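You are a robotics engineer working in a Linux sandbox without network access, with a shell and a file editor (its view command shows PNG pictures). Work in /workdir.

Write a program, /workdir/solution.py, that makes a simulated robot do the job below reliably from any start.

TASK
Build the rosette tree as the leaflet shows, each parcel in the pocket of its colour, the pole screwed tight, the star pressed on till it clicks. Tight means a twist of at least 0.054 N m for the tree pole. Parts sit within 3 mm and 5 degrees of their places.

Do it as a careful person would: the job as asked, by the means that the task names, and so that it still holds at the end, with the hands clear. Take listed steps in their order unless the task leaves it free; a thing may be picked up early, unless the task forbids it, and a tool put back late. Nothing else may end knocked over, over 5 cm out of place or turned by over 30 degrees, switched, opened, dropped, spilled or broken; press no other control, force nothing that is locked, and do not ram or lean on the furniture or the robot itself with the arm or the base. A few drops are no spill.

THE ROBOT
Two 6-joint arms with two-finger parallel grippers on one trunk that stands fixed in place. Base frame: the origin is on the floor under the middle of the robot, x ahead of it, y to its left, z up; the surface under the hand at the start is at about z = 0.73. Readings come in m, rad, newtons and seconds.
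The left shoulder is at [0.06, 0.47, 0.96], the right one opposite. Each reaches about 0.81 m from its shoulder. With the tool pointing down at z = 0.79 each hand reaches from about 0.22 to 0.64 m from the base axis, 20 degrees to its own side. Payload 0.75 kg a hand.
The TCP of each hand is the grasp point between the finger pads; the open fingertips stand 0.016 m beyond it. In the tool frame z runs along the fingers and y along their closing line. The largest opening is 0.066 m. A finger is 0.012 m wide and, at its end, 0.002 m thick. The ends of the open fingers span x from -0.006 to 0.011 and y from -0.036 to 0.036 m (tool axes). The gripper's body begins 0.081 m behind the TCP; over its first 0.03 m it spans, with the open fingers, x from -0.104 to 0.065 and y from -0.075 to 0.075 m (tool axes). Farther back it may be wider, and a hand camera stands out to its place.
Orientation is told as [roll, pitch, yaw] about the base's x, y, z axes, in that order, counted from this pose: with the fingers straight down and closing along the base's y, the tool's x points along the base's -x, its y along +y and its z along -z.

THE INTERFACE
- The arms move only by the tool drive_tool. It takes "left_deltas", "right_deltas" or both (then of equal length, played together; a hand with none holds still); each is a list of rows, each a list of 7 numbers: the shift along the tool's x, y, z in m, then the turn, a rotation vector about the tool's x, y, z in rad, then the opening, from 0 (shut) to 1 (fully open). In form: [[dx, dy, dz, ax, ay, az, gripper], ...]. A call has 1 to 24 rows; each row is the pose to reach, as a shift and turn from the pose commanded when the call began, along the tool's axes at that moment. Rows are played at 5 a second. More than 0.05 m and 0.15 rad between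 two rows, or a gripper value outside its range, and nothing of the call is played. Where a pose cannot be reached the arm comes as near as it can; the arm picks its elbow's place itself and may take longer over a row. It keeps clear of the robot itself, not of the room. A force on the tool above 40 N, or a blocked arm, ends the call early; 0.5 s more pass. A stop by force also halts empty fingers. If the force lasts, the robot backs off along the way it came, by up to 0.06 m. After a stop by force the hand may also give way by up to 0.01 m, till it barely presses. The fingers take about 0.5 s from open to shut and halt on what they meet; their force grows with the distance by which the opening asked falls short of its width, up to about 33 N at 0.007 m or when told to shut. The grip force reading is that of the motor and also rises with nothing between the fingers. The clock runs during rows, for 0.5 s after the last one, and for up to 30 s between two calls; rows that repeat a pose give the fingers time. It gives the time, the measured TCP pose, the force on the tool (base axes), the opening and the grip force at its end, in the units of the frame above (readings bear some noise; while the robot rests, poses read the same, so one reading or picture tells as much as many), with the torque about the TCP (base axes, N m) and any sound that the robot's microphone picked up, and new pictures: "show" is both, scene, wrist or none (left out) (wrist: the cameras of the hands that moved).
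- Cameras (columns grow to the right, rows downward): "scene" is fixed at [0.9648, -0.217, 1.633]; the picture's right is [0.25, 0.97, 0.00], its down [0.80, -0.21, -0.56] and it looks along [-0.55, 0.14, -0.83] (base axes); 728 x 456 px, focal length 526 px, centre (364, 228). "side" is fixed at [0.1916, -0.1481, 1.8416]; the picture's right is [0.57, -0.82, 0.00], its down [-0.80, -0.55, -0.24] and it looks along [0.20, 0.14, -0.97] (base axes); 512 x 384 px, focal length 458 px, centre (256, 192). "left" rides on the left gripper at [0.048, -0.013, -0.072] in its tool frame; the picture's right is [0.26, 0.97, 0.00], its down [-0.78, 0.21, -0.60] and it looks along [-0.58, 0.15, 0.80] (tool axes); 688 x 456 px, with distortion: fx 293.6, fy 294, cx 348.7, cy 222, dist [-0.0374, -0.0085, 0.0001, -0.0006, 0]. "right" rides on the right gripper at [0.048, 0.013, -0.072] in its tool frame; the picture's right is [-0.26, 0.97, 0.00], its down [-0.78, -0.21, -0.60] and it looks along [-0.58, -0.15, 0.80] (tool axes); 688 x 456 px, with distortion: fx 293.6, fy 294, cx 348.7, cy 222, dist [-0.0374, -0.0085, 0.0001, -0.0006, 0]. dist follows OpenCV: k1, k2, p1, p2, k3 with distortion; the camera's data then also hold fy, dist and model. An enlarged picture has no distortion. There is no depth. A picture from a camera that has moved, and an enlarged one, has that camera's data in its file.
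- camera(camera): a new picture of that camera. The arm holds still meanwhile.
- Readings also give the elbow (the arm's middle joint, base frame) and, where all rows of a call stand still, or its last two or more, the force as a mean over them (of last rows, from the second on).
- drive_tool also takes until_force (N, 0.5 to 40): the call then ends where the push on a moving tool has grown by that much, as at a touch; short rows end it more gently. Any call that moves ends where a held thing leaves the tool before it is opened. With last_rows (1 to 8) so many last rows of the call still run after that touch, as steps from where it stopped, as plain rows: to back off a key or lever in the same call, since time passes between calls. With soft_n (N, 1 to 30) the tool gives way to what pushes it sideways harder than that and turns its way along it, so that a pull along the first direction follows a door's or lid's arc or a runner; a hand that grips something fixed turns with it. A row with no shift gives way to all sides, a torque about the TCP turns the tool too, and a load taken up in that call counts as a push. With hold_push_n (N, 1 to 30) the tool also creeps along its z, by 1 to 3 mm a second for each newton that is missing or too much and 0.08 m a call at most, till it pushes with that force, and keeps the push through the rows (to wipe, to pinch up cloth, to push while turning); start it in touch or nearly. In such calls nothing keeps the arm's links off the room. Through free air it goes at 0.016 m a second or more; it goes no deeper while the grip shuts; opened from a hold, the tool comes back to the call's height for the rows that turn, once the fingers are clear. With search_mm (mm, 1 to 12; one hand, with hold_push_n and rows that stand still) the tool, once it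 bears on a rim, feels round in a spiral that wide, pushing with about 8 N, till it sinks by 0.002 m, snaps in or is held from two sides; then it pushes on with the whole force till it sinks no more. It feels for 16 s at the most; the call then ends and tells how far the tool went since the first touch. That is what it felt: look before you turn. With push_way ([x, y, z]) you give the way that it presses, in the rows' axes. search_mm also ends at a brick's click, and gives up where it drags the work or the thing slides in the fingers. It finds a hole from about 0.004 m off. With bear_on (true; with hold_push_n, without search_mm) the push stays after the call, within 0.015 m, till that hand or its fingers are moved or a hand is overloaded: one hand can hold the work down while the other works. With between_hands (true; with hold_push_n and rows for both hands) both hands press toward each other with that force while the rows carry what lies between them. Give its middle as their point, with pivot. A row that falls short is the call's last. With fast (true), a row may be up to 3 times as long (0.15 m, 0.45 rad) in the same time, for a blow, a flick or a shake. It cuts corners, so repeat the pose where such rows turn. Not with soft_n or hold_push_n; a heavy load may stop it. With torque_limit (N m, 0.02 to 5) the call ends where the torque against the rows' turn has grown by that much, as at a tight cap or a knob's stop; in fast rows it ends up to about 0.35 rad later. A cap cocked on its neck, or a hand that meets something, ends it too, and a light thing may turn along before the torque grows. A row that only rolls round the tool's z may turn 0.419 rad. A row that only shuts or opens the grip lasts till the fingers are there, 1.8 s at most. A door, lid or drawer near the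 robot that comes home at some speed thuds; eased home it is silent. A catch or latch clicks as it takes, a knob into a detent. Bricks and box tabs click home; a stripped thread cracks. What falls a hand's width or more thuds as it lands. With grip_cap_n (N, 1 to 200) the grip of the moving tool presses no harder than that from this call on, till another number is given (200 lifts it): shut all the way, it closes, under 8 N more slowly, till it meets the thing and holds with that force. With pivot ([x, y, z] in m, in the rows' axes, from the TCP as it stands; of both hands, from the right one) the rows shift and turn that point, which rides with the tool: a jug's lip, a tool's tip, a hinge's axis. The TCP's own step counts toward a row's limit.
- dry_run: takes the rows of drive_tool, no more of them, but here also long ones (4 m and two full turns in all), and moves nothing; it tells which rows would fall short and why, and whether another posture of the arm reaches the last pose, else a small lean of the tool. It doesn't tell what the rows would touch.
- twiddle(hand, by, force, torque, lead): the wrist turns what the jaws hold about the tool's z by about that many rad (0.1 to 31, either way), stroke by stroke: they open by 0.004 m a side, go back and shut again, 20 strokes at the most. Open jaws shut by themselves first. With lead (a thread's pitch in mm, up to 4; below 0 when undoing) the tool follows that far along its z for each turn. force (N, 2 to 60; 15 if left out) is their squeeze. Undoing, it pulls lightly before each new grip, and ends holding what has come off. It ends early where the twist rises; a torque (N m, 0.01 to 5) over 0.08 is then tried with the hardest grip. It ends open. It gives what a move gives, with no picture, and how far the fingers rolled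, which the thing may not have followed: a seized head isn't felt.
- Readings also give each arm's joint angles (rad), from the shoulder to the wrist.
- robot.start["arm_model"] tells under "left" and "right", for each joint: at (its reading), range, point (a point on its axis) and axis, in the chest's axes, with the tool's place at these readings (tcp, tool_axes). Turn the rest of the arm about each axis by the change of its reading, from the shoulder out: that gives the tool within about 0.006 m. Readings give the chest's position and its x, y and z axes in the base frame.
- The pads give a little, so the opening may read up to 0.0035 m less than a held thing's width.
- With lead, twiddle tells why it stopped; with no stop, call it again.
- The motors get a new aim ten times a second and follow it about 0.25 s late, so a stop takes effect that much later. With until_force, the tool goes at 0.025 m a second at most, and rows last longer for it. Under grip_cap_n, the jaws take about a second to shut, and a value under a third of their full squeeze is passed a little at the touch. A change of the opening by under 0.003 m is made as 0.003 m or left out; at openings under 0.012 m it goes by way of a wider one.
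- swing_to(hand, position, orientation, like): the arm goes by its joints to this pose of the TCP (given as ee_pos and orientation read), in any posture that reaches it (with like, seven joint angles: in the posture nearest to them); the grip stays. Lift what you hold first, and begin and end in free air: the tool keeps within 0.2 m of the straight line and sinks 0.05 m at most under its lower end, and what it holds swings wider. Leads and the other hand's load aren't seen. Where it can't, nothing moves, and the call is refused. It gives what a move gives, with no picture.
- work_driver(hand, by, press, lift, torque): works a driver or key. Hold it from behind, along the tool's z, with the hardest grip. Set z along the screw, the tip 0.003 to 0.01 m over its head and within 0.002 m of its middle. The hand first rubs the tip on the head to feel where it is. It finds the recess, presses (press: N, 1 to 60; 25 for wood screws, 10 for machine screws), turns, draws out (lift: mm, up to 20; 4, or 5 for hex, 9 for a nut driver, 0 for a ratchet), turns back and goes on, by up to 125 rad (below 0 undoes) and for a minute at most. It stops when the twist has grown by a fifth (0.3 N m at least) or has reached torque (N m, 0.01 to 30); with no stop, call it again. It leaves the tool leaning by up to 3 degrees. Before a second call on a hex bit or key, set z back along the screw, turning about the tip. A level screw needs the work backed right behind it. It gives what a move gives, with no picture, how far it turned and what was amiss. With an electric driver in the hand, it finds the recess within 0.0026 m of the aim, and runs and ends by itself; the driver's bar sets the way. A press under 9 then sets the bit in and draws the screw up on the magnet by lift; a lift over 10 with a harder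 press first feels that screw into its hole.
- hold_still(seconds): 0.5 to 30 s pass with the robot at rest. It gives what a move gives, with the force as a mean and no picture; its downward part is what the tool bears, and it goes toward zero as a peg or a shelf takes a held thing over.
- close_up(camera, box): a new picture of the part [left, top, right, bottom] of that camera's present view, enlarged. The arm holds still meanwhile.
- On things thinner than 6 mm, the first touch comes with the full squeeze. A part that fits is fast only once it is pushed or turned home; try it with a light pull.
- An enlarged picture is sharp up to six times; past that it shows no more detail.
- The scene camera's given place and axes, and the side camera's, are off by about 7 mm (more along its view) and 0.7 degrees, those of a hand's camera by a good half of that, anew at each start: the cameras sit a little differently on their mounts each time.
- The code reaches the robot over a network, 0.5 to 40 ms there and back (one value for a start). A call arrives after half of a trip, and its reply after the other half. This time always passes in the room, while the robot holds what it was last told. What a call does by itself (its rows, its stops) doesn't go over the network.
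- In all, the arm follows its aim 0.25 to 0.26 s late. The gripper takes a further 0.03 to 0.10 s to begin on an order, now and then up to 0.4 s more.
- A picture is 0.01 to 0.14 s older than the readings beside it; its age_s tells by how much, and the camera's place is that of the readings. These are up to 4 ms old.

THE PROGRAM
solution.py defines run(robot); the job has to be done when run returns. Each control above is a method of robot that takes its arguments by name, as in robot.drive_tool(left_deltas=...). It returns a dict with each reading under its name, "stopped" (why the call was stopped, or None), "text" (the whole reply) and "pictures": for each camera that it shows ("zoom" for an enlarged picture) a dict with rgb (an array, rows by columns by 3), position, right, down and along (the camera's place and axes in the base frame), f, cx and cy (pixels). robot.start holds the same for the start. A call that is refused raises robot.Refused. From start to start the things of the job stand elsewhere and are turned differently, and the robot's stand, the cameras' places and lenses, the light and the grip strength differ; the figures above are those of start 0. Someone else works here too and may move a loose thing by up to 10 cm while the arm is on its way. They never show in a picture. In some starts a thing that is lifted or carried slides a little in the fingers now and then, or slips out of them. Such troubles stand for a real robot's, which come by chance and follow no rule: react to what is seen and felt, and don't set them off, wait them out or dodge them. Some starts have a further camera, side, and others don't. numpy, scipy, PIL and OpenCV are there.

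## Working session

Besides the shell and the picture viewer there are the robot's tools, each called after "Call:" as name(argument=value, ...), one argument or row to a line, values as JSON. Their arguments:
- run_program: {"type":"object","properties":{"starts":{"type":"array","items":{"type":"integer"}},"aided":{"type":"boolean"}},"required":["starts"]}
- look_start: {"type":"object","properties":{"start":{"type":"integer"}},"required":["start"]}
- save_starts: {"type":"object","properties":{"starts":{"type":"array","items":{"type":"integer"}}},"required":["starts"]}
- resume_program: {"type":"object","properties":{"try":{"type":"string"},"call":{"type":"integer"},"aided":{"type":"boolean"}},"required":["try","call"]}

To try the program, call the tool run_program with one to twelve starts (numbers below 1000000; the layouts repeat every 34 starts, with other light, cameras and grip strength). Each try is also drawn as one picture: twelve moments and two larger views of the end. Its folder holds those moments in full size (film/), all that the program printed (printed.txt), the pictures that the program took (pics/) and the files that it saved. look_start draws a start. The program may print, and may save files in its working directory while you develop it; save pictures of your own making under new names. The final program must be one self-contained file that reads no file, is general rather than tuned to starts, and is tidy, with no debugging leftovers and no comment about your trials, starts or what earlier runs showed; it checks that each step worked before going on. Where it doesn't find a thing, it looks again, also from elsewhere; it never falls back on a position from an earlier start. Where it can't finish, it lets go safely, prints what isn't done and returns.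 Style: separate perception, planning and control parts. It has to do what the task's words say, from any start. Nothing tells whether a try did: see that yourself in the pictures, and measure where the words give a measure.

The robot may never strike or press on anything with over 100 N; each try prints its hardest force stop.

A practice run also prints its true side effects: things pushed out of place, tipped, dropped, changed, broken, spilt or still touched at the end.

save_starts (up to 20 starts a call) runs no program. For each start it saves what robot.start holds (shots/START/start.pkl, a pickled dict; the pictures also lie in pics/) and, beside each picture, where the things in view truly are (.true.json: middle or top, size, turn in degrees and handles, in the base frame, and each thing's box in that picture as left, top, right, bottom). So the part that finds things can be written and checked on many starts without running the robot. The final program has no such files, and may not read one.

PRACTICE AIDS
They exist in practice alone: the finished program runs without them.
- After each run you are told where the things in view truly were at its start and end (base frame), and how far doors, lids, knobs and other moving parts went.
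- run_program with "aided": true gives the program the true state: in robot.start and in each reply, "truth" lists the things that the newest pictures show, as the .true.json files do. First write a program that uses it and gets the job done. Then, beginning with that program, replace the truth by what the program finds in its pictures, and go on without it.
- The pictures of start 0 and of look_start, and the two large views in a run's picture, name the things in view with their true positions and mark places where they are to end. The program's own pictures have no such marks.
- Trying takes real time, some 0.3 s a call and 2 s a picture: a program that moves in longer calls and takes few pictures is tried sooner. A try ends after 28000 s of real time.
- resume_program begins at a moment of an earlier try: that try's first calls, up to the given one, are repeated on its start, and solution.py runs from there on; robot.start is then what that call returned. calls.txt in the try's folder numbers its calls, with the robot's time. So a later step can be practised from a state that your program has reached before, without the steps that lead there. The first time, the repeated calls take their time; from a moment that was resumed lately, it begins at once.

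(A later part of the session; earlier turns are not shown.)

```bash
cd /workdir && cat src/42_parts.py src/35_fit.py src/52_sights.py
```

```text
# =============================================================================================
# The parts and where they are believed to be
# =============================================================================================

def block(half_x, half_y, low, high, corner=0):
    """A box with rounded upright edges, from millimetres: its middle, half sizes and corner radius."""
    return Pose(None, [0, 0, (low + high) / 2000]), np.array([half_x, half_y, (high - low) / 2]) / 1000, corner / 1000


def drum(radius, low, high):
    return block(radius, radius, low, high, radius)


def turned_rests(rotation, height, period):
    return [(rot_z(a) @ rotation, height) for a in np.arange(0, period - 0.01, np.pi / 12)]


class Grasp:
    """The tool's pose in a part's frame, with a point between the pads on the part's axis.

    Lengths are given in millimetres. The closing fingers turn a `skew` away, which leaves the grasp
    `firm`. A grasp that is not `exact` only serves to shift a part.
    """

    def __init__(self, cost, width, lean, pad, height, turn=Pose(), skew=0, exact=True):
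        R = tool_axes(0, lean)
        self.pose = Pose(rot_z(skew)) @ turn @ Pose(R, (UP * height - R @ [pad[0], 1, pad[1]]) / 1000)
        self.cost, self.width, self.lean = cost + 5 * abs(skew), width * (1 + 0.7 * abs(skew)) / 1000, lean
        self.firm = Grasp(cost, width, lean, pad, height) if skew else self
        self.exact = exact and not skew


LEAN_COSTS = {0.92: 0, 0.78: 0, 0.65: 0.3, 1.05: 0.5, 1.25: 1, 1.5: 1, 0.5: 0.5, 0.3: 0.5, 0.1: 0.7,
              -0.15: 1, -0.45: 2, -0.7: 3, -0.85: 3}


def tip_grasps(depth):
    return [Grasp(cost, 22, lean, (3.5 + 3 * math.sin(lean), 12.3), -depth) for lean, cost in LEAN_COSTS.items()]


class Part:
    """A loose part, with the pose in which it is believed to be and how far that may be off.

    middle:   the point on its axis that is seen as its middle from above
    rests:    its usual ways to lie on a level surface, each a rotation and the height of the middle
    falls:    its further ways to lie after a fall
    wobble:   how far it may tilt from those
    turns:    in how many ways round its axis it looks the same
    blocks:   the room that it takes
    height:   by how much it makes the tree grow
    tip:      the point that meets its seat, or the pole, first
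    squeeze:  the grip that it bears, in newtons
    sight:    the radius round the fingertips that a close picture of it takes in
    strides:  how far ahead of it the hand goes, step by step, between two looks as it enters the pole
    entered:  how deep the pole has to be in it before it can be slid down
    shows_tilt: whether the holding hand's camera can tell how it has tipped between the fingers
    sure:     the share of its outline that a close picture has to show
    tippings: the angles by which it may have tipped over its foot's edge
    """

    wobble, turns, size, sight, shows_tilt, sure, falls, tippings = 0.004, 24, "", 0.02, True, 0.52, [], [0.3]
    strides, entered = (0.003, 0.0055, 0.008), 0.0048

    def __init__(self, colour):
        self.colour, self.name = colour, f"{self.size} {colour} {self.kind}".strip()
        self.pose, self.spread, self.placed = None, None, False

    @property
    def centre(self):
        return self.pose.apply([0, 0, self.middle])

    @property
    def tip(self):
        return -self.height * UP

    def gripped(self, width, whole=False):
        """Its shape between fingers at some width: the part that shows its place best, or the `whole`."""
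        return self.solid

    def blocks_at(self, pose):
        return [(pose, shape) for shape in self.blocks]

    def alike(self, pose):
        return [pose @ Pose(rot_z(2 * np.pi * k / self.turns)) for k in range(self.turns)]

    def tipped(self, pose):
        return [pose @ Pose().turned(rot_exp(angle * np.cross(UP, way)), self.tip + self.radius * way)
                for angle in self.tippings for way in map(level, np.arange(8) * np.pi / 4)]


class Parcel(Part):
    kind, solid, blocks, turns, sure = "parcel", PARCEL, [block(13, 13, -24, 0)], 4, 0.62
    radius, middle, height, squeeze, sight = 0.013, -0.012, 0.024, 8, 0.028
    rests, falls = turned_rests(np.eye(3), 0.012, np.pi / 2), turned_rests(rot_y(np.pi / 2), 0.013, 2 * np.pi)
    grasps = [Grasp(cost + more, 26, lean, (4, pad), -depth, skew=skew)
              for lean, cost in {0.35: 0, 0.6: 0.3, 0.1: 0.5, 0.8: 1, 0.95: 1.5, 1.2: 2, -0.25: 1.5, -0.55: 3}.items()
              for pad, depth, more in [(10, 6, 0), (10, 2, 1), (17, 9, 3)] for skew in (0, -0.15, 0.15, -0.3, 0.3, -0.5, 0.5)]
    grasps += [Grasp(7, 37, lean, (4, 10), -6, Pose(rot_z(np.pi / 4))) for lean in (0.35, 0.6, 0.7, 0.8, 0.95, 1.2)]


class Pole(Part):
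    kind, solid, blocks, wobble, shows_tilt = "pole", POLE, [drum(5, -236.5, 0)], 0.04, False
    radius, middle, height, squeeze, sight = 0.005, -0.22, POLE_LENGTH, 15, 0.13
    rests, tip, tippings = [(np.eye(3), 0.017)], -(POLE_LENGTH + STUD_LENGTH) * UP, [0.04, 0.08]
    grasps = [Grasp(cost + more, 14, lean, (3.5, 6), -depth)
              for lean, cost in [(1.4, 0), (1.2, 1)] for depth, more in [(105, 0), (60, 1)]]


class Trunk(Part):
    kind, solid, blocks = "trunk", TRUNK, [drum(13, -50, 0)]
    radius, middle, height, squeeze, sight = 0.013, -0.025, 0.05, 14, 0.045
    rests, falls = [(np.eye(3), 0.025)], turned_rests(rot_y(np.pi / 2), 0.013, 2 * np.pi)
    grasps = [Grasp(cost, 26, lean, (3.5, 8), -10) for lean, cost in LEAN_COSTS.items()]


class Bead(Part):
    kind, solid, blocks = "bead", BEAD, [drum(11, -10, 0)]
    radius, middle, height, squeeze = 0.010, -0.005, 0.01, 18
    rests, grasps = [(np.eye(3), 0.005)], tip_grasps(4.5)


class Rosette(Part):
    kind, middle, height, squeeze, sure, shows_tilt = "rosette", -0.017, 0.015, 1, 0.38, False
    grasps, strides, entered = tip_grasps(5.8), (0.003,), 0.0105

    def __init__(self, rank):
        radius, foot = self.measures = 68 - 7.2 * rank, 24 - 0.6 * rank
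        self.size = ["giant", "huge", "large", "medium", "small", "little", "tiny"][rank]
        self.solid, self.blocks = rosette_solid(radius, foot), [drum(11, -15, 0), drum(radius, -foot, -11)]
        self.radius, self.rests = radius / 1000, [(np.eye(3), foot / 1000 + self.middle)]
        super().__init__(["green", "cream"][rank % 2])

    def gripped(self, width, whole=False):
        squash = np.clip(round((width + 0.0011) / 0.022, 2), 0.7, 1.0)
        return rosette_solid(*self.measures, squash, "card" if whole else None)


class Star(Part):
    kind, solid, turns, wobble, tip = "star", STAR, 2, 0.1, np.zeros(3)
    blocks = [drum(10, 0, 16), block(4, 15, 6, 28), block(4, 8, 28, 52)]
    radius, middle, height, squeeze, sight = 0.013, 0.008, 0.0135, 14, 0.042
    rests, falls = turned_rests(rot_y(np.pi / 2 + 0.14), 0.0108, 2 * np.pi), turned_rests(np.eye(3), 0.008, np.pi)
    grasps = [Grasp(cost + more + abs(spin), 29, lean, (3, 9), height,
                    Pose().turned(rot_exp([spin, 0, 0]), UP * 0.027), exact=not spin)
              for lean, cost in {1.4: 0, 1.57: 0.3, 1.15: 1, -1.4: 1, -1.57: 1.3, -1.15: 2}.items()
              for height, more in [(14, 0), (19, 0.5)] for spin in (0, 0.8 * np.pi, -0.8 * np.pi)]


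class Scene:
    """The workplace: the mat's corners, the leaflet, base, cup and small posts, and the parts in order.

    `refuted` lists the places at which a close look did not find a part.
    """

    def __init__(self):
        self.mat = self.leaflet = self.base = self.cup = None
        self.posts, self.refuted, self.pole = [], [], Pole("wooden")
        self.parts = [Parcel(colour) for colour in ("blue", "red") * 2] + [self.pole, Trunk("brown")]
        for rank in range(7):
            self.parts += [Rosette(rank), Bead("red") if rank < 6 else Star("gold")]

    @property
    def mat_top(self):
        return self.base.p[2] - BASE_HEIGHT

    def loose(self):
        return [part for part in self.parts if not part.placed]

    def due(self):
        """The loose parts that are like the one to be placed next."""
        wanted = self.parts[len(self.parts) - len(self.loose())]
        return [part for part in self.loose() if part.name == wanted.name]

    def move_base(self, pose):
        """Corrects the base's pose, and with it those of all that has been put on it."""
        for part in self.parts:
            if part.placed:
                part.pose = pose @ self.base.inverse() @ part.pose
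        self.base = pose

    def beyond_mat(self, point):
        """How far a point lies outside the mat, and the way out across the nearest edge."""
        outside = np.r_[self.mat[0] - point[:2], point[:2] - self.mat[1]]
        return outside.max(), level([np.pi, -np.pi / 2, 0, np.pi / 2][outside.argmax()])

    def resting_poses(self, part, xy, rests):
        """The poses in which a part can rest at a place, flat or leaning on the mat's edge, with their spreads."""
        (beyond, out), step, slack = self.beyond_mat(xy), MAT - TABLE, 0.004
        floor = BASE_HEIGHT * (np.abs(self.base.inverse().apply([*xy, MAT])[:2]).max() < 0.06)
        tilts = np.linspace(1.0, math.asin(min(0.8, step / (2 * part.radius))), 100)
        for rotation, height in rests:
            ways = [(floor, 0.0)] * int(beyond < slack) + [(-step, 0.0)] * int(beyond > part.radius - slack)
            overhangs = step / np.tan(tilts) - part.radius * np.cos(tilts) + height * np.sin(tilts)
            if -slack < beyond < overhangs[-1] + slack:
                leaning = np.interp(beyond + slack * np.array([-1, 0, 1]), np.maximum.accumulate(overhangs), tilts)
                ways += [(part.radius * math.sin(tilt) - step, tilt) for tilt in leaning]
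            for foot, tilt in ways:
                R, wobble = rot_exp(np.cross(UP, out) * tilt) @ rotation, part.wobble + tilt ** 2 / 2
                yield (Pose(R, np.r_[xy, self.mat_top + foot + height * math.cos(tilt)] - R[:, 2] * part.middle),
                       [0.006, 0.006, 0.003, wobble, wobble, 0.3])

    def cocked_poses(self, part):
        """The poses, with their spreads, in which a part may have stuck on the pole's top."""
        top, tilts = self.pole.pose, [0 * UP] + [angle * level(k * np.pi / 4) for angle in (0.2, 0.4) for k in range(8)]
        return [(top @ Pose(rot_exp(tilt), -depth * UP) @ Pose(None, -part.tip), [0.004] * 3 + [0.1] * 3)
                for tilt in tilts for depth in (0.007, 0.003, 0.011)]

    def rival_poses(self, part):
        """Other poses, with their spreads, that a part may have about its believed place."""
        if self.pole.placed and np.linalg.norm(part.pose.apply(part.tip) - self.pole.pose.p) < 0.018:
            return self.cocked_poses(part)
        spread = np.maximum(part.spread, [0.003] * 3 + [0.06] * 3)
        rivals = [(pose, spread) for pose in [part.pose, *part.tipped(part.pose)]]
        rivals += self.resting_poses(part, part.centre[:2], part.rests + part.falls)
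        return [(pose.shifted(rise * UP), spread) for pose, spread in rivals for rise in (0, -0.005, 0.005)]

    def seat(self, part):
        """The pose in which a part that is due belongs. The far pockets are filled first, while the way is free."""
        if part.kind == "parcel":
            pockets = [self.base @ Pose(None, floor + UP * part.height) for colour, floor in POCKETS if colour == part.colour]
            filled = sum(other.placed for other in self.parts if other.name == part.name)
            return sorted(pockets, key=lambda pocket: -pocket.p[0])[filled]
        grown = sum(other.height for other in self.parts[self.parts.index(self.pole) + 1:] if other.placed)
        height = {"pole": POLE_LENGTH, "star": POLE_LENGTH - part.height}.get(part.kind, grown + part.height)
        return self.base @ Pose(None, UP * height)

    def screens(self):
        """The tall things that hide others."""
        return [(LEAFLET, self.leaflet)] + [(part.solid, part.pose) for part in self.parts if part.placed]

    def others(self, but=None):
        """All the parts that may hide one of them."""
        return [(part.solid, part.pose) for part in self.parts if part.pose and part is not but]

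    def ground(self):
        """The table, the mat and the deck on which the robot's arms stand, as blocks with their frames."""
        half = (self.mat[1] - self.mat[0]) * 500
        return [(Pose(None, [0.6, 0, self.mat_top + TABLE - MAT]), block(1000, 1500, -200, 0)),
                (Pose(None, np.r_[self.mat.mean(0), self.mat_top]), block(*half, -200, 0)),
                (Pose(None, [-0.11, 0, 0.845]), block(300, 1000, -300, 0))]

    def tree(self):
        """The base in its fence and what has been put on it."""
        return [(self.base, block(*size)) for size in [(60, 60, -30, 0), (70, 28, -30, -10), (28, 70, -30, -10)]] + [
            shape for part in self.parts if part.placed for shape in part.blocks_at(part.pose)]

    def things(self, but=None):
        """All else that stands on the table."""
        fixed = [(self.leaflet @ Pose(None, [0.05, 0, 0]), block(50, 218, 0, 335))]
        fixed += [(post, drum(4, -20, 0)) for post in self.posts] + [(self.cup, drum(15, -32, 0))] * bool(self.cup)
        return fixed + [shape for part in self.loose() if part.pose and part is not but for shape in part.blocks_at(part.pose)]
# =============================================================================================
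# Perception: fitting a shape's edges to pictures
# =============================================================================================

def sample(image, pixels):
    pixels = pixels.astype(np.float32)
    return cv2.remap(image, pixels[..., 0], pixels[..., 1], cv2.INTER_LINEAR, borderMode=cv2.BORDER_REPLICATE)


def in_sight(view, points, screens, border=4):
    """Which points are in a picture and not behind any of the screens, each a solid with its pose."""
    seen = view.inside(view.project(points), border)
    for screen, place in screens:
        back = place.inverse()
        seen &= ~screen.hides(back.apply(points), back.apply(view.pose.p))
    return seen


class Edges:
    """A solid's outline in one view: pixels, their normals, and how they follow a change of pose."""

    def __init__(self, solid, pose, view, spacing, screens):
        eye = view.pose.p
        points, along = solid.outline(pose.inverse().apply(eye), spacing)
        points, along = pose.apply(points), along @ pose.R.T
        seen = in_sight(view, points, screens)
        points, along, self.pixels = points[seen], along[seen], view.project(points[seen])
        slope = (view.project(points[:, None] + 1e-5 * np.eye(3)) - self.pixels[:, None]) / 1e-5
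        self.by_pose = np.concatenate([slope, np.cross((points - pose.p)[:, :, None], slope, axis=1)], 1)
        tangent = np.einsum("ni,nij->nj", along, slope)
        self.normals = unit(tangent[:, ::-1] * [1, -1] + 1e-9)
        self.scale = view.K[0, 0] / np.linalg.norm(points - eye, axis=1)
        self.weights = np.minimum(np.linalg.norm(tangent, axis=1) / self.scale, 1)
        self.view = view

    def profiles(self, reach, count=15):
        """The strength of the picture's edges at offsets, in pixels, across the outline."""
        step = max(0.5, reach * np.median(self.scale) / count)
        image = self.view.blurred(0.8 * step)
        offsets = np.arange(-count - 1, count + 2) * step
        colours = sample(image, self.pixels[:, None] + offsets[:, None] * self.normals[:, None])
        change = colours[:, 2:] - colours[:, :-2]
        change = np.linalg.norm(change + 1.5 * (change - change.mean(2, keepdims=True)), axis=2)
        return offsets[1:-1], change, colours.mean(2)[:, 1:-1] + 25

    def find(self, reach):
        """For each point the offset of the likeliest edge, and its weight."""
        offsets, change, brightness = self.profiles(reach)
        strength = change / brightness
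        strength = strength / (strength + 0.25)
        peak = (change[:, 1:-1] >= change[:, :-2]) & (change[:, 1:-1] > change[:, 2:])
        score = (strength ** 2 * np.exp(-2 * (offsets / offsets[-1]) ** 2))[:, 1:-1] * peak
        rows, best = np.arange(len(score)), score.argmax(1) + 1
        a, b, c = (change[rows, best + k] for k in (-1, 0, 1))
        fine = np.clip(0.5 * (c - a) / np.maximum(2 * b - a - c, 1e-6), -0.5, 0.5)
        return offsets[best] + fine * (offsets[1] - offsets[0]), strength[rows, best] * peak.any(1)

    def evidence(self, changes, grain):
        """How well the outline lies on edges after each of many small changes of pose."""
        step = max(1.0, grain * np.median(self.scale))
        image = self.view.blurred(0.7 * step)
        pixels = self.pixels + np.einsum("ki,nij->knj", changes, self.by_pose)
        one, other = (sample(image, pixels + side * step * self.normals) for side in (-1, 1))
        change = one - other
        change = np.linalg.norm(change + 1.5 * (change - change.mean(2, keepdims=True)), axis=2)
        strength = change / ((one + other).mean(2) / 2 + 25)
        return (strength / (strength + 0.5) * self.view.inside(pixels)) @ self.weights


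class Fit:
    """A solid's pose as found in some views; `support` is the share of its outline that is there."""

    LEAST_OUTLINE = 0.03

    def __init__(self, solid, views, pose, spread, spacing=0.001, screens=()):
        """`spread` is how far the pose may be from the guess: shifts and turns in base axes, or their covariance."""
        self.solid, self.views, self.spread, self.spacing = solid, views, spread, spacing
        self.guess = self.pose = pose
        self.prior = np.diag(np.array(spread, float) ** -2) if np.ndim(spread) == 1 else np.linalg.inv(spread)
        self.screens = [[*screens, *view.screens] for view in views]
        self.support = self.score = 0.0

    def edges(self):
        found = [Edges(self.solid, self.pose, v, self.spacing, s) for v, s in zip(self.views, self.screens)]
        return [edges for edges in found if len(edges.pixels)]

    def move(self, change):
        self.pose = Pose(rot_exp(change[3:]) @ self.pose.R, self.pose.p + change[:3])

    def search(self, radius, grain, axes=np.eye(3)[:2]):
        """Tries all shifts within a radius along two axes."""
        steps = np.arange(-int(radius / grain), int(radius / grain) + 1) * grain
        shifts = np.array([s for s in itertools.product(steps, steps) if math.hypot(*s) <= radius]) @ axes
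        changes, edges = np.c_[shifts, 0 * shifts], self.edges()
        if edges:
            scores = sum(e.evidence(changes, grain) for e in edges) / max(
                sum(e.weights.sum() for e in edges), self.LEAST_OUTLINE / self.spacing)
            self.move(changes[scores.argmax()])
            self.score, self.guess = scores.max(), self.pose
        return self

    def refine(self, reaches=(0.002, 0.0012, 0.0007, 0.0005)):
        for reach in reaches:
            edges = self.edges()
            if not edges:
                break
            found = [e.find(reach) for e in edges]
            scale = np.concatenate([e.scale for e in edges])
            miss = np.concatenate([offsets for offsets, _ in found]) / scale
            strength = np.concatenate([strength for _, strength in found])
            share = np.concatenate([e.weights for e in edges])
            J = np.concatenate([np.einsum("nij,nj->ni", e.by_pose, e.normals) for e in edges]) / scale[:, None]
            drift = np.r_[self.pose.p - self.guess.p, rot_log(self.pose.R @ self.guess.R.T)]
            change, noise = np.zeros(6), np.hypot(0.0002, 1 / scale)
            for width in (0.6, 0.4, 0.3, 0.25):
                left = miss - J @ change
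                weight = share * strength / noise ** 2 / (1 + (left / np.maximum(width * reach, 0.5 / scale)) ** 2) ** 2
                self.information = J.T @ (weight[:, None] * J) + self.prior
                change = np.linalg.solve(self.information, J.T @ (weight * miss) - self.prior @ drift)
            self.move(change)
            there = (np.abs(miss - J @ change) < noise) & (strength > 0.25)
            self.support = there @ share / max(share.sum(), self.LEAST_OUTLINE / self.spacing)
        return self


def best_fit(solid, views, guesses, reach, screens=()):
    """The best supported fit of a solid that starts from one of several poses with their spreads."""
    fits = [Fit(solid, views, pose, spread, 0.002, screens).search(reach, 0.002) for pose, spread in guesses]
    fits = sorted(fits, key=lambda fit: -fit.score)[:4 + len(fits) // 12]
    return max((fit.refine((0.003, 0.002, 0.0012, 0.0008)) for fit in fits), key=lambda fit: fit.support)


def clearly_better(fit, rival, margin):
    return rival if rival.support > fit.support + margin else fit
# =============================================================================================
# Planning: where to look from
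# =============================================================================================

SURVEY = [(0.30, 0.42, 1.02, 0.0, -0.25), (0.42, 0.54, 0.98, -0.2, 0.0), (0.54, 0.42, 1.06, 0.1, 0.0),
          (0.42, 0.42, 0.98, 0.5, 0.0), (0.42, 0.30, 0.92, 1.1, 0.3), (0.35, 0.25, 0.87, 0.6, 0.2),
          (0.23, 0.30, 0.98, 0.0, -0.3), (0.33, 0.22, 0.98, 0.2, -0.2), (0.28, 0.00, 0.93, 0.9, 0.1),
          (0.36, 0.05, 0.95, 0.1, 0.15), (0.40, 0.12, 0.90, 0.9, 0.6), (0.40, 0.20, 1.02, 0.2, 0.8),
          (0.50, 0.20, 1.07, 0.3, 0.1), (0.50, 0.10, 1.07, 0.7, 0.4), (0.58, 0.32, 1.07, 0.4, 0.15)]
PARKED = (0.25, 0.5, 1.1, 0.0, 0.3)


def posture(arm, x, outward, z, inward, lean):
    """An arm's joints for a pose that is given for either side alike."""
    side = np.sign(arm.links.shoulder[1])
    return arm.links.inverse(Pose(tool_axes(-side * inward, lean), [x, side * outward, z]))


def survey_postures(arm, count):
    """The postures of an arm's survey; they are different ones each time."""
    change = np.array([0.025, 0.04, 0.02, 0.25, 0.1]) * np.sin(count * np.array([2.0, 1.3, 0.5, 4.4, 3.6]))
    postures = [posture(arm, *(stop + change)) for stop in SURVEY]
    return [q for q in postures if q is not None and arm.links.within_limits(q)]


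def poses_around(tool, backs, sides, ups):
    """A tool's pose, shifted by millimetres away from where its camera looks, sideways and up."""
    side = tool.R[:, 1]
    axes = np.array([np.cross(UP, side), side, UP]) / 1000
    return [tool.shifted(np.array(shift) @ axes) for shift in itertools.product(backs, sides, ups)]


def poses_facing(arm, point, leans=(0.45, 0.75, 1.0)):
    """Tool poses that point at a place from some way off, on an arm's side of it."""
    headings = math.atan2(*(point - arm.links.shoulder)[1::-1]) + np.linspace(-1.25, 1.25, 11)
    return [backed_off(Pose(tool_axes(heading, lean), point), distance)
            for heading, lean, distance in itertools.product(headings, leans, (0.07, 0.12, 0.18, 0.25, 0.32))]


def insight(arm, tool, targets, screens):
    """What a picture taken at a tool pose would tell about the targets' place, as an information matrix."""
    camera, screens = arm.camera_at(tool), [*screens, (fingers(arm.width), tool)]
    outlines = [pose.apply(solid.outline(pose.inverse().apply(camera.pose.p), 0.003)[0]) for solid, pose in targets]
    shown = np.prod([in_sight(camera, points, screens, 15).sum() / max(len(points), 10) for points in outlines])
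    ray = np.concatenate(outlines).mean(0) - camera.pose.p
    return shown ** (3 / len(targets)) * (np.eye(3) - np.outer(unit(ray), unit(ray))) / (np.linalg.norm(ray) + 0.2) ** 2


def vantages(arm, room, tools, near, targets, screens, last=None):
    """The joints for the two tool poses that together show some targets, each a solid with its pose, best.

    With a `last` pose from which it will be seen in any case, only one more is chosen, which is `near` if none is free.
    """
    figure, options = Figure(arm, arm.width), []
    for tool in tools:
        q = arm.links.inverse(tool, near)
        if q is not None and arm.links.within_limits(q) and (cost := posture_cost(arm.links, q[None])) < 6:
            told = insight(arm, tool, targets, screens)
            if np.trace(told) > 0.8 and room.clearance(figure.at(q)) > 0.01:
                options.append((told / (1 + cost), [q]))
    pairs = itertools.product(options, [(insight(arm, last, targets, screens), [])]) if last else itertools.combinations(options, 2)
    best = max(pairs, key=lambda pair: np.linalg.eigvalsh(pair[0][0] + pair[1][0])[0], default=None)
    if not best and not last:
        raise Trouble(f"the {arm.side} arm finds no place to look from")
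    return best[0][1] + best[1][1] if best else [near]
```

```bash
cd /workdir && cat tmp/gm.py tmp/gv.py tmp/lg.sh && cat dev/harness.py && python3 tmp/gm.py 2 700 048_start1:124
```

```text
exec(open('tmp/gv.py').read())
# usage: gm.py cols size run:k,k,k ...
ims=[]
for a in sys.argv[3:]:
    r,ks=a.split(':'); G=gauges(r)
    for k in ks.split(','):
        full=k.endswith('f'); k=int(k.rstrip('f')); f=G[k]['fit']
        for j in range(len(f.views)): ims.append(thumb(f,j,r[-2:]+' '+G[k]['name'].replace('check_','')+' %.2f'%f.support,int(sys.argv[2]),not full))
grid(ims,int(sys.argv[1]))
exec(open('tmp/pre.py').read()); exec(open('dev/harness.py').read())
def rundir(r): return sorted(glob.glob('runs/*'))[-1] if r=='last' else f'runs/{r}' if '_' in str(r) else glob.glob(f'runs/{int(r):03d}_*')[0]
def gauges(r):
    out={}
    with open(rundir(r)+'/gauges.pkl','rb') as f:
        while True:
            try: g=pickle.load(f); out[g['k']]=g
            except EOFError: return out
def thumb(fit,k,label,size=300,crop=True):
    im=draw(fit,k,crop,size); im=(255*(im/255.)**0.7).astype(np.uint8); cv2.putText(im,label,(3,12),0,0.4,(0,255,255)); return im
if sys.argv[0].endswith('gv.py'):
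    # usage: gv.py run cols size ks...
    G=gauges(sys.argv[1]); ims=[]
    ks=[k for a in sys.argv[4:] for k in (range(int(a.split('-')[0]),int(a.split('-')[-1])+1) if a[0].isdigit() else [k for k in G if a in G[k]['name']]) if k in G]
    for k in ks:
        f=G[k]['fit']
        for j in range(len(f.views)): ims.append(thumb(f,j,G[k]['name'].replace('check_','')+' %.2f'%f.support,int(sys.argv[3]),not os.environ.get('FULL')))
    grid(ims,int(sys.argv[2]))
#!/bin/bash
# usage: lg.sh run_startS from to [n=include nudges]
awk -v a=$2 -v b=$3 '{n=substr($1,2)+0} /^#/ && n>=a && n<=b' /workdir/runs/$1/log.txt | { [ -n "$4" ] && cat || grep -v nudge; } | sed -E 's/^(#[0-9]+) [0-9]+s +/\1 /; s/check_//; s/ +/ /g' | cut -c1-120
import types, traceback
SOL=types.ModuleType('sol'); sys.modules['sol']=SOL
for _n,_c in list(globals().items()):
    if isinstance(_c,type) and _c.__module__ in(__name__,'builtins','sol') and _n[0].isupper(): _c.__module__='sol'; setattr(SOL,_n,_c)
def _vget(s):
    d=dict(s.__dict__); d['rgb']=cv2.imencode('.jpg',s.rgb,[cv2.IMWRITE_JPEG_QUALITY,96,cv2.IMWRITE_JPEG_SAMPLING_FACTOR,cv2.IMWRITE_JPEG_SAMPLING_FACTOR_444])[1]; return d
def _vset(s,d): s.__dict__.update(d); s.rgb=cv2.imdecode(d['rgb'],1)
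View.__getstate__=_vget; View.__setstate__=_vset
Arm.__getstate__=lambda s:{k:v for k,v in s.__dict__.items() if k not in('robot','reply')}
MAXT=14; MAXTIME=7200
class DEV: depth=0; troubles=0; robot=None; builder=None; t0=time.time(); n0=0; k=0
def ncall(): return DEV.n0+(DEV.robot.n if DEV.robot else 0)
def log(*a):
    with open('log.txt','a') as o: print('#%d %.0fs'%(ncall(),time.time()-DEV.t0),*a,file=o)
def mm(v): return '['+' '.join('%.1f'%x for x in np.array(v)*1e3)+']'
def deg(v): return '['+' '.join('%.1f'%x for x in np.degrees(v))+']'
def solid_name(s):
    for n in 'POLE_HEEL BEAD TRUNK POLE POLE_TOP POLE_FOOT PARCEL BASE STAR CUP'.split():
        if globals()[n].quads.shape==s.quads.shape and np.allclose(globals()[n].quads,s.quads): return n
    return 'ROSETTE'
def watch_gauge(f):
    def g(solid,views,pose,*a,**k):
        DEV.depth+=1
        try: fit=f(solid,views,pose,*a,**k)
        finally: DEV.depth-=1
        if DEV.robot and not DEV.depth:
            if f.__name__=='gauge_lying': pose=solid.pose
            DEV.k+=1; who=sys._getframe(1).f_code.co_name; name=f'g{DEV.k} {who} {solid.name.replace(" ","_") if isinstance(solid,Part) else solid_name(solid)}'
            log('  ',name,'n%d sup %.2f'%(len(fit.views),fit.support),'d',mm(fit.pose.p-pose.p),deg(rot_log(fit.pose.R@pose.R.T)))
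            with open('gauges.pkl','ab') as o: pickle.dump(dict(k=DEV.k,name=name,fit=fit,f=f.__name__,pose=pose,a=a if f.__name__!='gauge_lying' else a[:1],kw=k),o)
        return fit
    return g
gauge,gauge_held,gauge_lying,gauge_shown,gauge_crosswise=map(watch_gauge,(gauge,gauge_held,gauge_lying,gauge_shown,gauge_crosswise))
def wrap_method(cls,name,before=None,after=None):
    f=getattr(cls,name)
    def g(s,*a,**k):
        if before: before(s,*a,**k)
        r=f(s,*a,**k)
        if after: after(s,r,*a,**k)
        return r
    setattr(cls,name,g)
def checkpoint(b,*a):
    pickle.dump((b,ncall(),DEV.k),open(f'state_{ncall()}.pkl','wb'))
def _errand(b,e):
    if time.time()-DEV.t0>MAXTIME: raise KeyboardInterrupt
    DEV.builder=b; checkpoint(b); r=e.take; log('ERRAND',e.part.name,r.arm.side,'lean',r.grasp.lean,'cost %.1f'%e.cost,'at',mm(e.part.centre),'spot '+mm(e.spot.p) if e.spot else '')
wrap_method(Builder,'run_errand',_errand)
def _deliver(b,arm): checkpoint(b); log('DELIVER',arm.part.name,b.attempts)
wrap_method(Builder,'deliver',_deliver)
wrap_method(Builder,'recover',lambda b:log('RECOVER'))
_nudge=Arm.nudge; _play=Arm.play
def play(s,commands,**o):
    f=sys._getframe(1)
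    if f.f_code.co_name=='nudge': L=f.f_locals; DEV.last=dict(side=s.side,q=s.q.copy(),motor=s.motor.copy(),prev=s.aim_joints.copy(),way=L['way'].copy(),target=L['target'].copy(),cmd=commands[0].copy(),free=L['free'],learned={k:v.copy() for k,v in s.learned_lag.items()},J=L['J'].copy(),t0=s.reply and s.reply['t'],who=sys._getframe(3).f_code.co_name,part=s.part and s.part.name)
    return _play(s,commands,**o)
def nudge(s,*a,**k):
    r=_nudge(s,*a,**k)
    if DEV.robot:
        d=DEV.last; log('      nudge',mm(r),'step',mm(d['target']-d['motor']),'err',mm(s.motor-d['target']))
        with open('nudges.pkl','ab') as o: pickle.dump(dict(d,after=s.motor.copy(),miss=r,n=ncall(),t=s.reply['t'],force=s.force),o)
    return r
Arm.nudge=nudge; Arm.play=play
wrap_method(Arm,'grip',None,lambda s,r,o,*a,**k:o==0 and log('   grip',s.width,s.reply[s.side+'_grasp_force']))
wrap_method(Arm,'press',None,lambda s,r,rest,f:log('   press',f,mm(s.pose.p-s.links.forward(rest+s.offsets).p),s.force,s.sounds))
wrap_method(Builder,'adopt',None,lambda s,r,*a:log('   adopt shift',mm(r)))
wrap_method(Builder,'check_hanging_pole',None,lambda s,r,*a:log('   FOOT',mm((s.scene.base.inverse()@a[0].pose@a[0].hold).apply(s.scene.pole.tip))))
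wrap_method(Builder,'pole_gap',None,lambda s,r,*a:log('   GAP %.2f'%(r*1e3)))
_ab=angle_between
def angle_between(a,b):
    r=_ab(a,b); f=sys._getframe(1)
    if f.f_code.co_name=='enter': L=f.f_locals; log('   ENTRY depth %.1f off %.1f tilt %.0f slip'%(-L['z']*1e3,math.hypot(L['x'],L['y'])*1e3,np.degrees(r)),mm(L['slip']))
    return r
_build=Builder.step
def _step(b):
    try: _build(b)
    except (ValueError,IndexError,cv2.error): log(traceback.format_exc()); print('FAULT',traceback.format_exc()[-500:]); raise
Builder.step=_step
def _finder(s,scene,views,*a):
    if DEV.robot: pickle.dump(views,open(f'survey_{ncall()}.pkl','wb'))
wrap_method(Finder,'__init__',_finder)
wrap_method(Finder,'find_parts',None,lambda s,r,*a:DEV.robot and log('SURVEY missing:',[p.name for p in s.scene.loose() if not p.pose]))
_ti=Trouble.__init__
def _trouble(s,*a):
    _ti(s,*a)
    if DEV.robot and isinstance(s,Resisted): log('resisted')
    elif DEV.robot:
        log('TROUBLE',*a); print('#%d'%ncall(),'T:',str(a[0])[:110]); DEV.troubles+=1
        if DEV.troubles>=MAXT and type(s).__name__!='Resisted': raise KeyboardInterrupt
Trouble.__init__=_trouble
RESUME=None
_run=run
def run(robot):
    DEV.robot=robot=Rec(robot)
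    try:
        if RESUME:
            b,DEV.n0,DEV.k=pickle.load(open(RESUME,'rb')); robot.n0=DEV.n0
            for arm in b.arms.values():
                rested=arm.rested; arm.robot=robot; arm.read(robot.start) if arm.side+'_ee_pos' in robot.start else None; arm.rested=rested
            b.scene.__dict__.setdefault('refuted',[]); b.__dict__.setdefault('reseatings',2); l,r=b.arms.values(); l.mate,r.mate=r,l
            for p,f in zip(b.scene.parts,Scene().parts): p.__dict__.pop('gripped',0); p.__dict__.pop('shown',0); p.__dict__.update({k:v for k,v in f.__dict__.items() if k not in p.__dict__})
            if '_prep' in globals(): DEV.builder=b; _prep(b,robot)
            DEV.builder=b; t=b.build(); b.finish(); print('left',[p.name for p in b.scene.loose()],t)
        else: _run(robot)
    except (Exception,KeyboardInterrupt):
        if DEV.builder: checkpoint(DEV.builder)
        log(traceback.format_exc()); print('ABORT' if 'KeyboardInterrupt' in traceback.format_exc() else traceback.format_exc()[-700:])
    import resource; log('END rss',resource.getrusage(0).ru_maxrss//1024); print('calls',ncall(),'real %.0fs'%(time.time()-DEV.t0))
```

```bash
cd /workdir && for s in 1 6 36 39 52 10 11 12 13 14; do echo "== $s"; grep -E "TROUBLE|Trouble|trouble" runs/048_start$s/log.txt | cut -c1-150 | head -20; done
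```

```text
== 1
#155 299s TROUBLE the red parcel is not in the hand
#168 330s TROUBLE the red parcel does not sit in its place
#224 431s TROUBLE the blue parcel is not where it was seen
#843 1644s TROUBLE the huge cream rosette is not where it was seen
#948 1737s TROUBLE the huge cream rosette is not where it was seen
#1038 1819s TROUBLE the huge cream rosette is not where it was seen
#1123 1895s TROUBLE the huge cream rosette is not where it was seen
#1228 1990s TROUBLE the huge cream rosette is not where it was seen
#1333 2081s TROUBLE the huge cream rosette is not where it was seen
#1668 2707s TROUBLE the large green rosette does not go onto the pole
#1684 2736s TROUBLE the large green rosette has tipped in the hand
#1715 2790s TROUBLE the large green rosette does not sit well in the hand
#1722 2801s TROUBLE the left arm finds no place to look from
#1726 2806s TROUBLE the left arm finds no place to look from
    trouble = builder.build()
    raise Trouble(f"the {arm.side} arm finds no place to look from")
  File "solution.py", line 2586, in _trouble
    if DEV.troubles>=MAXT and type(s).__name__!='Resisted': raise KeyboardInterrupt
== 6
#165 318s TROUBLE the blue parcel does not go into its pocket
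#338 567s TROUBLE the wooden pole does not sit well in the hand
#1422 2796s TROUBLE the tiny green rosette does not sit well in the hand
== 36
#135 278s TROUBLE the blue parcel does not go into its pocket
#188 363s TROUBLE the red parcel does not sit well in the hand
== 39
#283 530s TROUBLE the red parcel does not sit well in the hand
#353 622s TROUBLE the wooden pole does not sit well in the hand
== 52
#317 600s TROUBLE the pole's stud does not go into the base
#867 1860s TROUBLE the huge cream rosette is not where it was seen
#1010 2003s TROUBLE the huge cream rosette does not sit well in the hand
#1040 2053s TROUBLE the huge cream rosette does not sit well in the hand
#1076 2127s TROUBLE the huge cream rosette does not sit well in the hand
#1220 2366s TROUBLE the large green rosette does not sit well in the hand
#1247 2411s TROUBLE the large green rosette does not sit well in the hand
#1278 2465s TROUBLE the large green rosette does not sit well in the hand
#1294 2498s TROUBLE the large green rosette has tipped in the hand
#1549 2934s TROUBLE the small green rosette does not sit well in the hand
== 10
#1435 2993s TROUBLE the gold star does not sit well in the hand
== 11
#178 349s TROUBLE the red parcel does not go into its pocket
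== 12
#682 1440s TROUBLE the giant green rosette does not sit well in the hand
== 13
#352 591s TROUBLE the pole's stud does not go into the base
== 14
#322 542s TROUBLE the pole's stud does not go into the base
#675 1413s TROUBLE the giant green rosette does not go onto the pole
```

View /workdir/tmp/a.png

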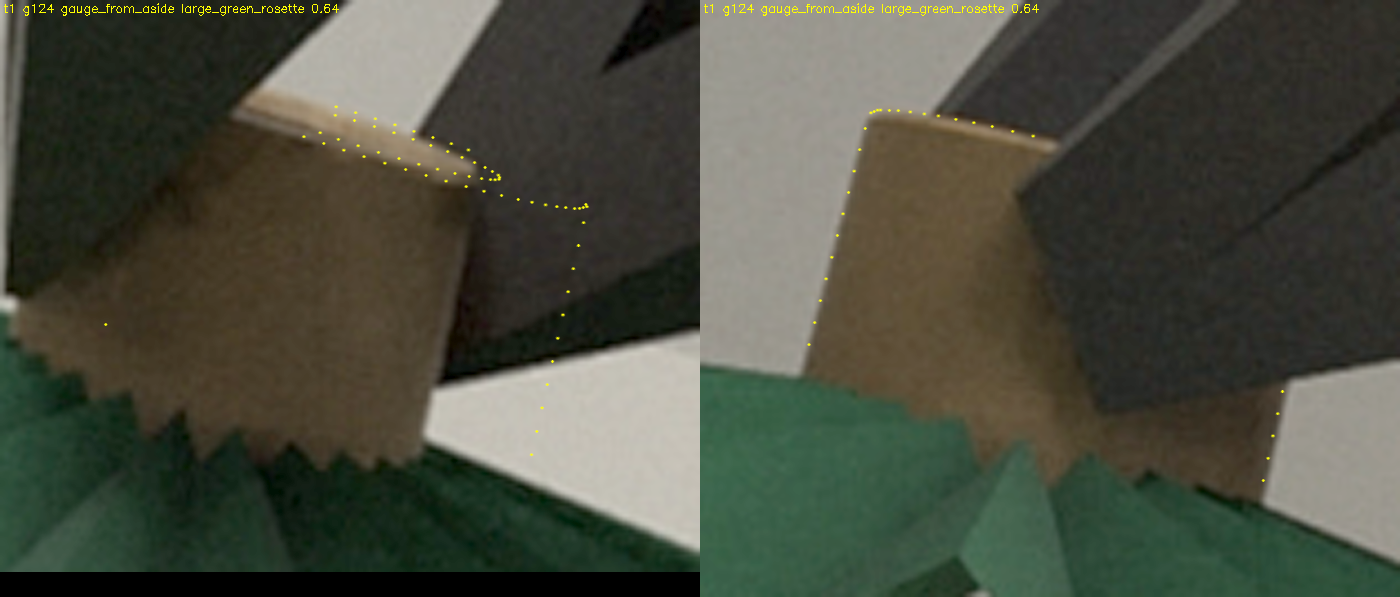

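```bash
cd /workdir && tmp/lg.sh 048_start1 1530 1730
```

```text
#1538 g114 bearings POLE_TOP n1 sup 0.91 d [-0.2 -3.6 0.4] [0.1 0.0 0.0]
#1538 g115 bearings POLE_TOP n1 sup 0.85 d [-1.3 -2.6 -0.2] [0.0 0.2 0.0]
#1538 g116 gauge_from_aside red_bead n2 sup 0.94 d [1.7 3.2 0.1] [-0.6 0.3 -0.0]
#1538 adopt shift [-1.7 -3.2 -0.1]
#1553 g117 gauge_from_aside red_bead n1 sup 0.97 d [1.3 -0.1 0.4] [0.2 -0.5 0.0]
#1553 ENTRY depth 6.0 off 0.8 tilt 0 slip [0.1 0.1 0.6]
#1559 g118 lying red_bead n1 sup 0.80 d [0.2 -0.5 0.4] [0.4 -0.2 -0.0]
#1559 ERRAND large green rosette right lean 0.92 cost 0.1 at [442.8 -263.2 745.0] 
#1566 g119 lying large_green_rosette n1 sup 0.66 d [-0.8 -0.1 0.6] [0.0 -0.1 3.1]
#1571 g120 lying large_green_rosette n2 sup 0.63 d [0.3 0.0 -0.2] [0.0 -0.1 0.8]
#1577 grip 0.0212 0.9
#1578 DELIVER large green rosette 5
#1584 g121 held large_green_rosette n1 sup 0.76 d [0.2 -1.5 0.4] [-0.0 0.0 -0.0]
#1594 g122 bearings POLE_TOP n1 sup 0.86 d [0.0 -3.1 -0.9] [-0.1 0.1 -0.0]
#1594 g123 bearings POLE_TOP n1 sup 0.90 d [-0.3 -3.3 0.5] [0.1 0.0 0.0]
#1594 g124 gauge_from_aside large_green_rosette n2 sup 0.64 d [1.8 -1.3 0.3] [0.6 0.1 -0.0]
#1594 adopt shift [-1.8 1.3 -0.3]
#1607 g125 gauge_from_aside large_green_rosette n1 sup 0.73 d [-0.3 2.2 -0.1] [1.0 -1.1 0.0]
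#1607 ENTRY depth 1.8 off 1.4 tilt 1 slip [-0.3 0.1 -0.4]
#1611 g126 gauge_from_aside large_green_rosette n1 sup 0.68 d [0.1 2.1 0.3] [0.8 -0.3 0.0]
#1611 ENTRY depth 1.7 off 0.7 tilt 1 slip [-0.1 0.0 -0.0]
#1616 g127 gauge_from_aside large_green_rosette n1 sup 0.58 d [0.4 -0.0 0.0] [-0.1 0.6 -0.1]
#1616 ENTRY depth 1.6 off 2.0 tilt 0 slip [0.4 -0.0 0.0]
#1620 g128 gauge_from_aside large_green_rosette n1 sup 0.66 d [-0.1 0.8 0.1] [0.9 0.4 -0.0]
#1620 ENTRY depth 1.7 off 0.8 tilt 1 slip [-0.2 0.0 0.0]
#1628 g129 gauge_from_aside large_green_rosette n1 sup 0.66 d [0.6 -0.0 -0.9] [0.8 2.0 -0.0]
#1628 ENTRY depth 2.7 off 1.5 tilt 2 slip [0.5 0.1 -0.9]
#1634 g130 gauge_from_aside large_green_rosette n1 sup 0.63 d [0.5 -0.1 0.5] [0.5 1.6 0.0]
#1634 ENTRY depth 2.5 off 1.1 tilt 1 slip [0.4 -0.1 0.5]
#1640 g131 gauge_from_aside large_green_rosette n1 sup 0.61 d [0.2 0.1 0.8] [-1.0 4.3 -0.1]
#1640 ENTRY depth 1.3 off 0.6 tilt 4 slip [-0.1 -0.1 0.8]
#1645 g132 gauge_from_aside large_green_rosette n1 sup 0.61 d [0.2 0.2 -0.1] [-1.1 4.6 -0.1]
#1645 ENTRY depth 1.5 off 1.3 tilt 4 slip [-0.2 0.0 -0.1]
#1650 g133 gauge_from_aside large_green_rosette n1 sup 0.66 d [0.3 -0.0 -0.1] [-1.2 4.4 -0.1]
#1650 ENTRY depth 1.6 off 0.8 tilt 4 slip [-0.0 0.0 -0.1]
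#1655 g134 gauge_from_aside large_green_rosette n1 sup 0.65 d [0.3 0.1 0.3] [-1.5 5.1 -0.1]
#1655 ENTRY depth 1.7 off 1.0 tilt 5 slip [-0.1 -0.0 0.3]
#1661 g135 gauge_from_aside large_green_rosette n1 sup 0.63 d [0.2 -0.0 -0.9] [0.4 2.5 -0.0]
#1661 ENTRY depth 2.4 off 1.3 tilt 2 slip [0.0 0.1 -0.9]
#1667 g136 gauge_from_aside large_green_rosette n1 sup 0.66 d [1.1 0.1 0.9] [-3.1 11.3 -0.2]
#1667 ENTRY depth 2.1 off 1.9 tilt 11 slip [0.4 -0.2 0.8]
#1668 TROUBLE the large green rosette does not go onto the pole
#1668 RECOVER
#1669 DELIVER large green rosette 4
#1674 g137 held large_green_rosette n1 sup 0.47 d [-0.0 0.3 2.5] [-0.0 0.0 0.0]
#1684 g138 bearings POLE_TOP n1 sup 0.82 d [-0.3 -3.0 -0.9] [-0.0 0.0 -0.0]
#1684 g139 bearings POLE_TOP n1 sup 0.86 d [-0.4 -3.2 0.4] [0.1 0.0 0.0]
#1684 g140 gauge_from_aside large_green_rosette n2 sup 0.84 d [2.8 3.7 -1.3] [-3.1 11.5 0.0]
#1684 adopt shift [-1.3 -3.3 1.2]
#1684 TROUBLE the large green rosette has tipped in the hand
#1684 RECOVER
#1684 DELIVER large green rosette 3
#1689 g141 held large_green_rosette n1 sup 0.81 d [0.3 0.4 -1.4] [-0.0 0.0 -0.0]
#1701 g142 bearings POLE_TOP n1 sup 0.88 d [-0.0 -3.5 -0.4] [-0.1 0.1 -0.0]
#1701 g143 bearings POLE_TOP n1 sup 0.88 d [-0.1 -3.2 0.2] [0.1 -0.0 0.0]
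#1701 g144 gauge_from_aside large_green_rosette n2 sup 0.68 d [2.1 2.6 -0.1] [0.3 1.9 0.2]
#1701 adopt shift [-1.9 -2.6 0.1]
#1712 g145 gauge_from_aside large_green_rosette n1 sup 0.54 d [-0.3 -0.4 0.4] [-0.1 -0.3 -0.0]
#1712 ENTRY depth -0.2 off 0.2 tilt 1 slip [-0.2 -0.1 0.4]
#1715 g146 gauge_from_aside large_green_rosette n1 sup 0.25 d [2.1 -1.9 1.4] [17.3 31.8 0.1]
#1715 TROUBLE the large green rosette does not sit well in the hand
#1715 RECOVER
#1716 DELIVER large green rosette 2
#1721 g147 held large_green_rosette n1 sup 0.88 d [0.0 0.0 -1.0] [0.0 -0.0 -0.0]
#1722 TROUBLE the left arm finds no place to look from
#1722 RECOVER
#1722 DELIVER large green rosette 1
#1725 g148 held large_green_rosette n1 sup 0.88 d [0.1 0.1 0.2] [0.0 0.0 -0.0]
#1726 TROUBLE the left arm finds no place to look from
#1726 Traceback (most recent call last):
#1726 END rss 300
```

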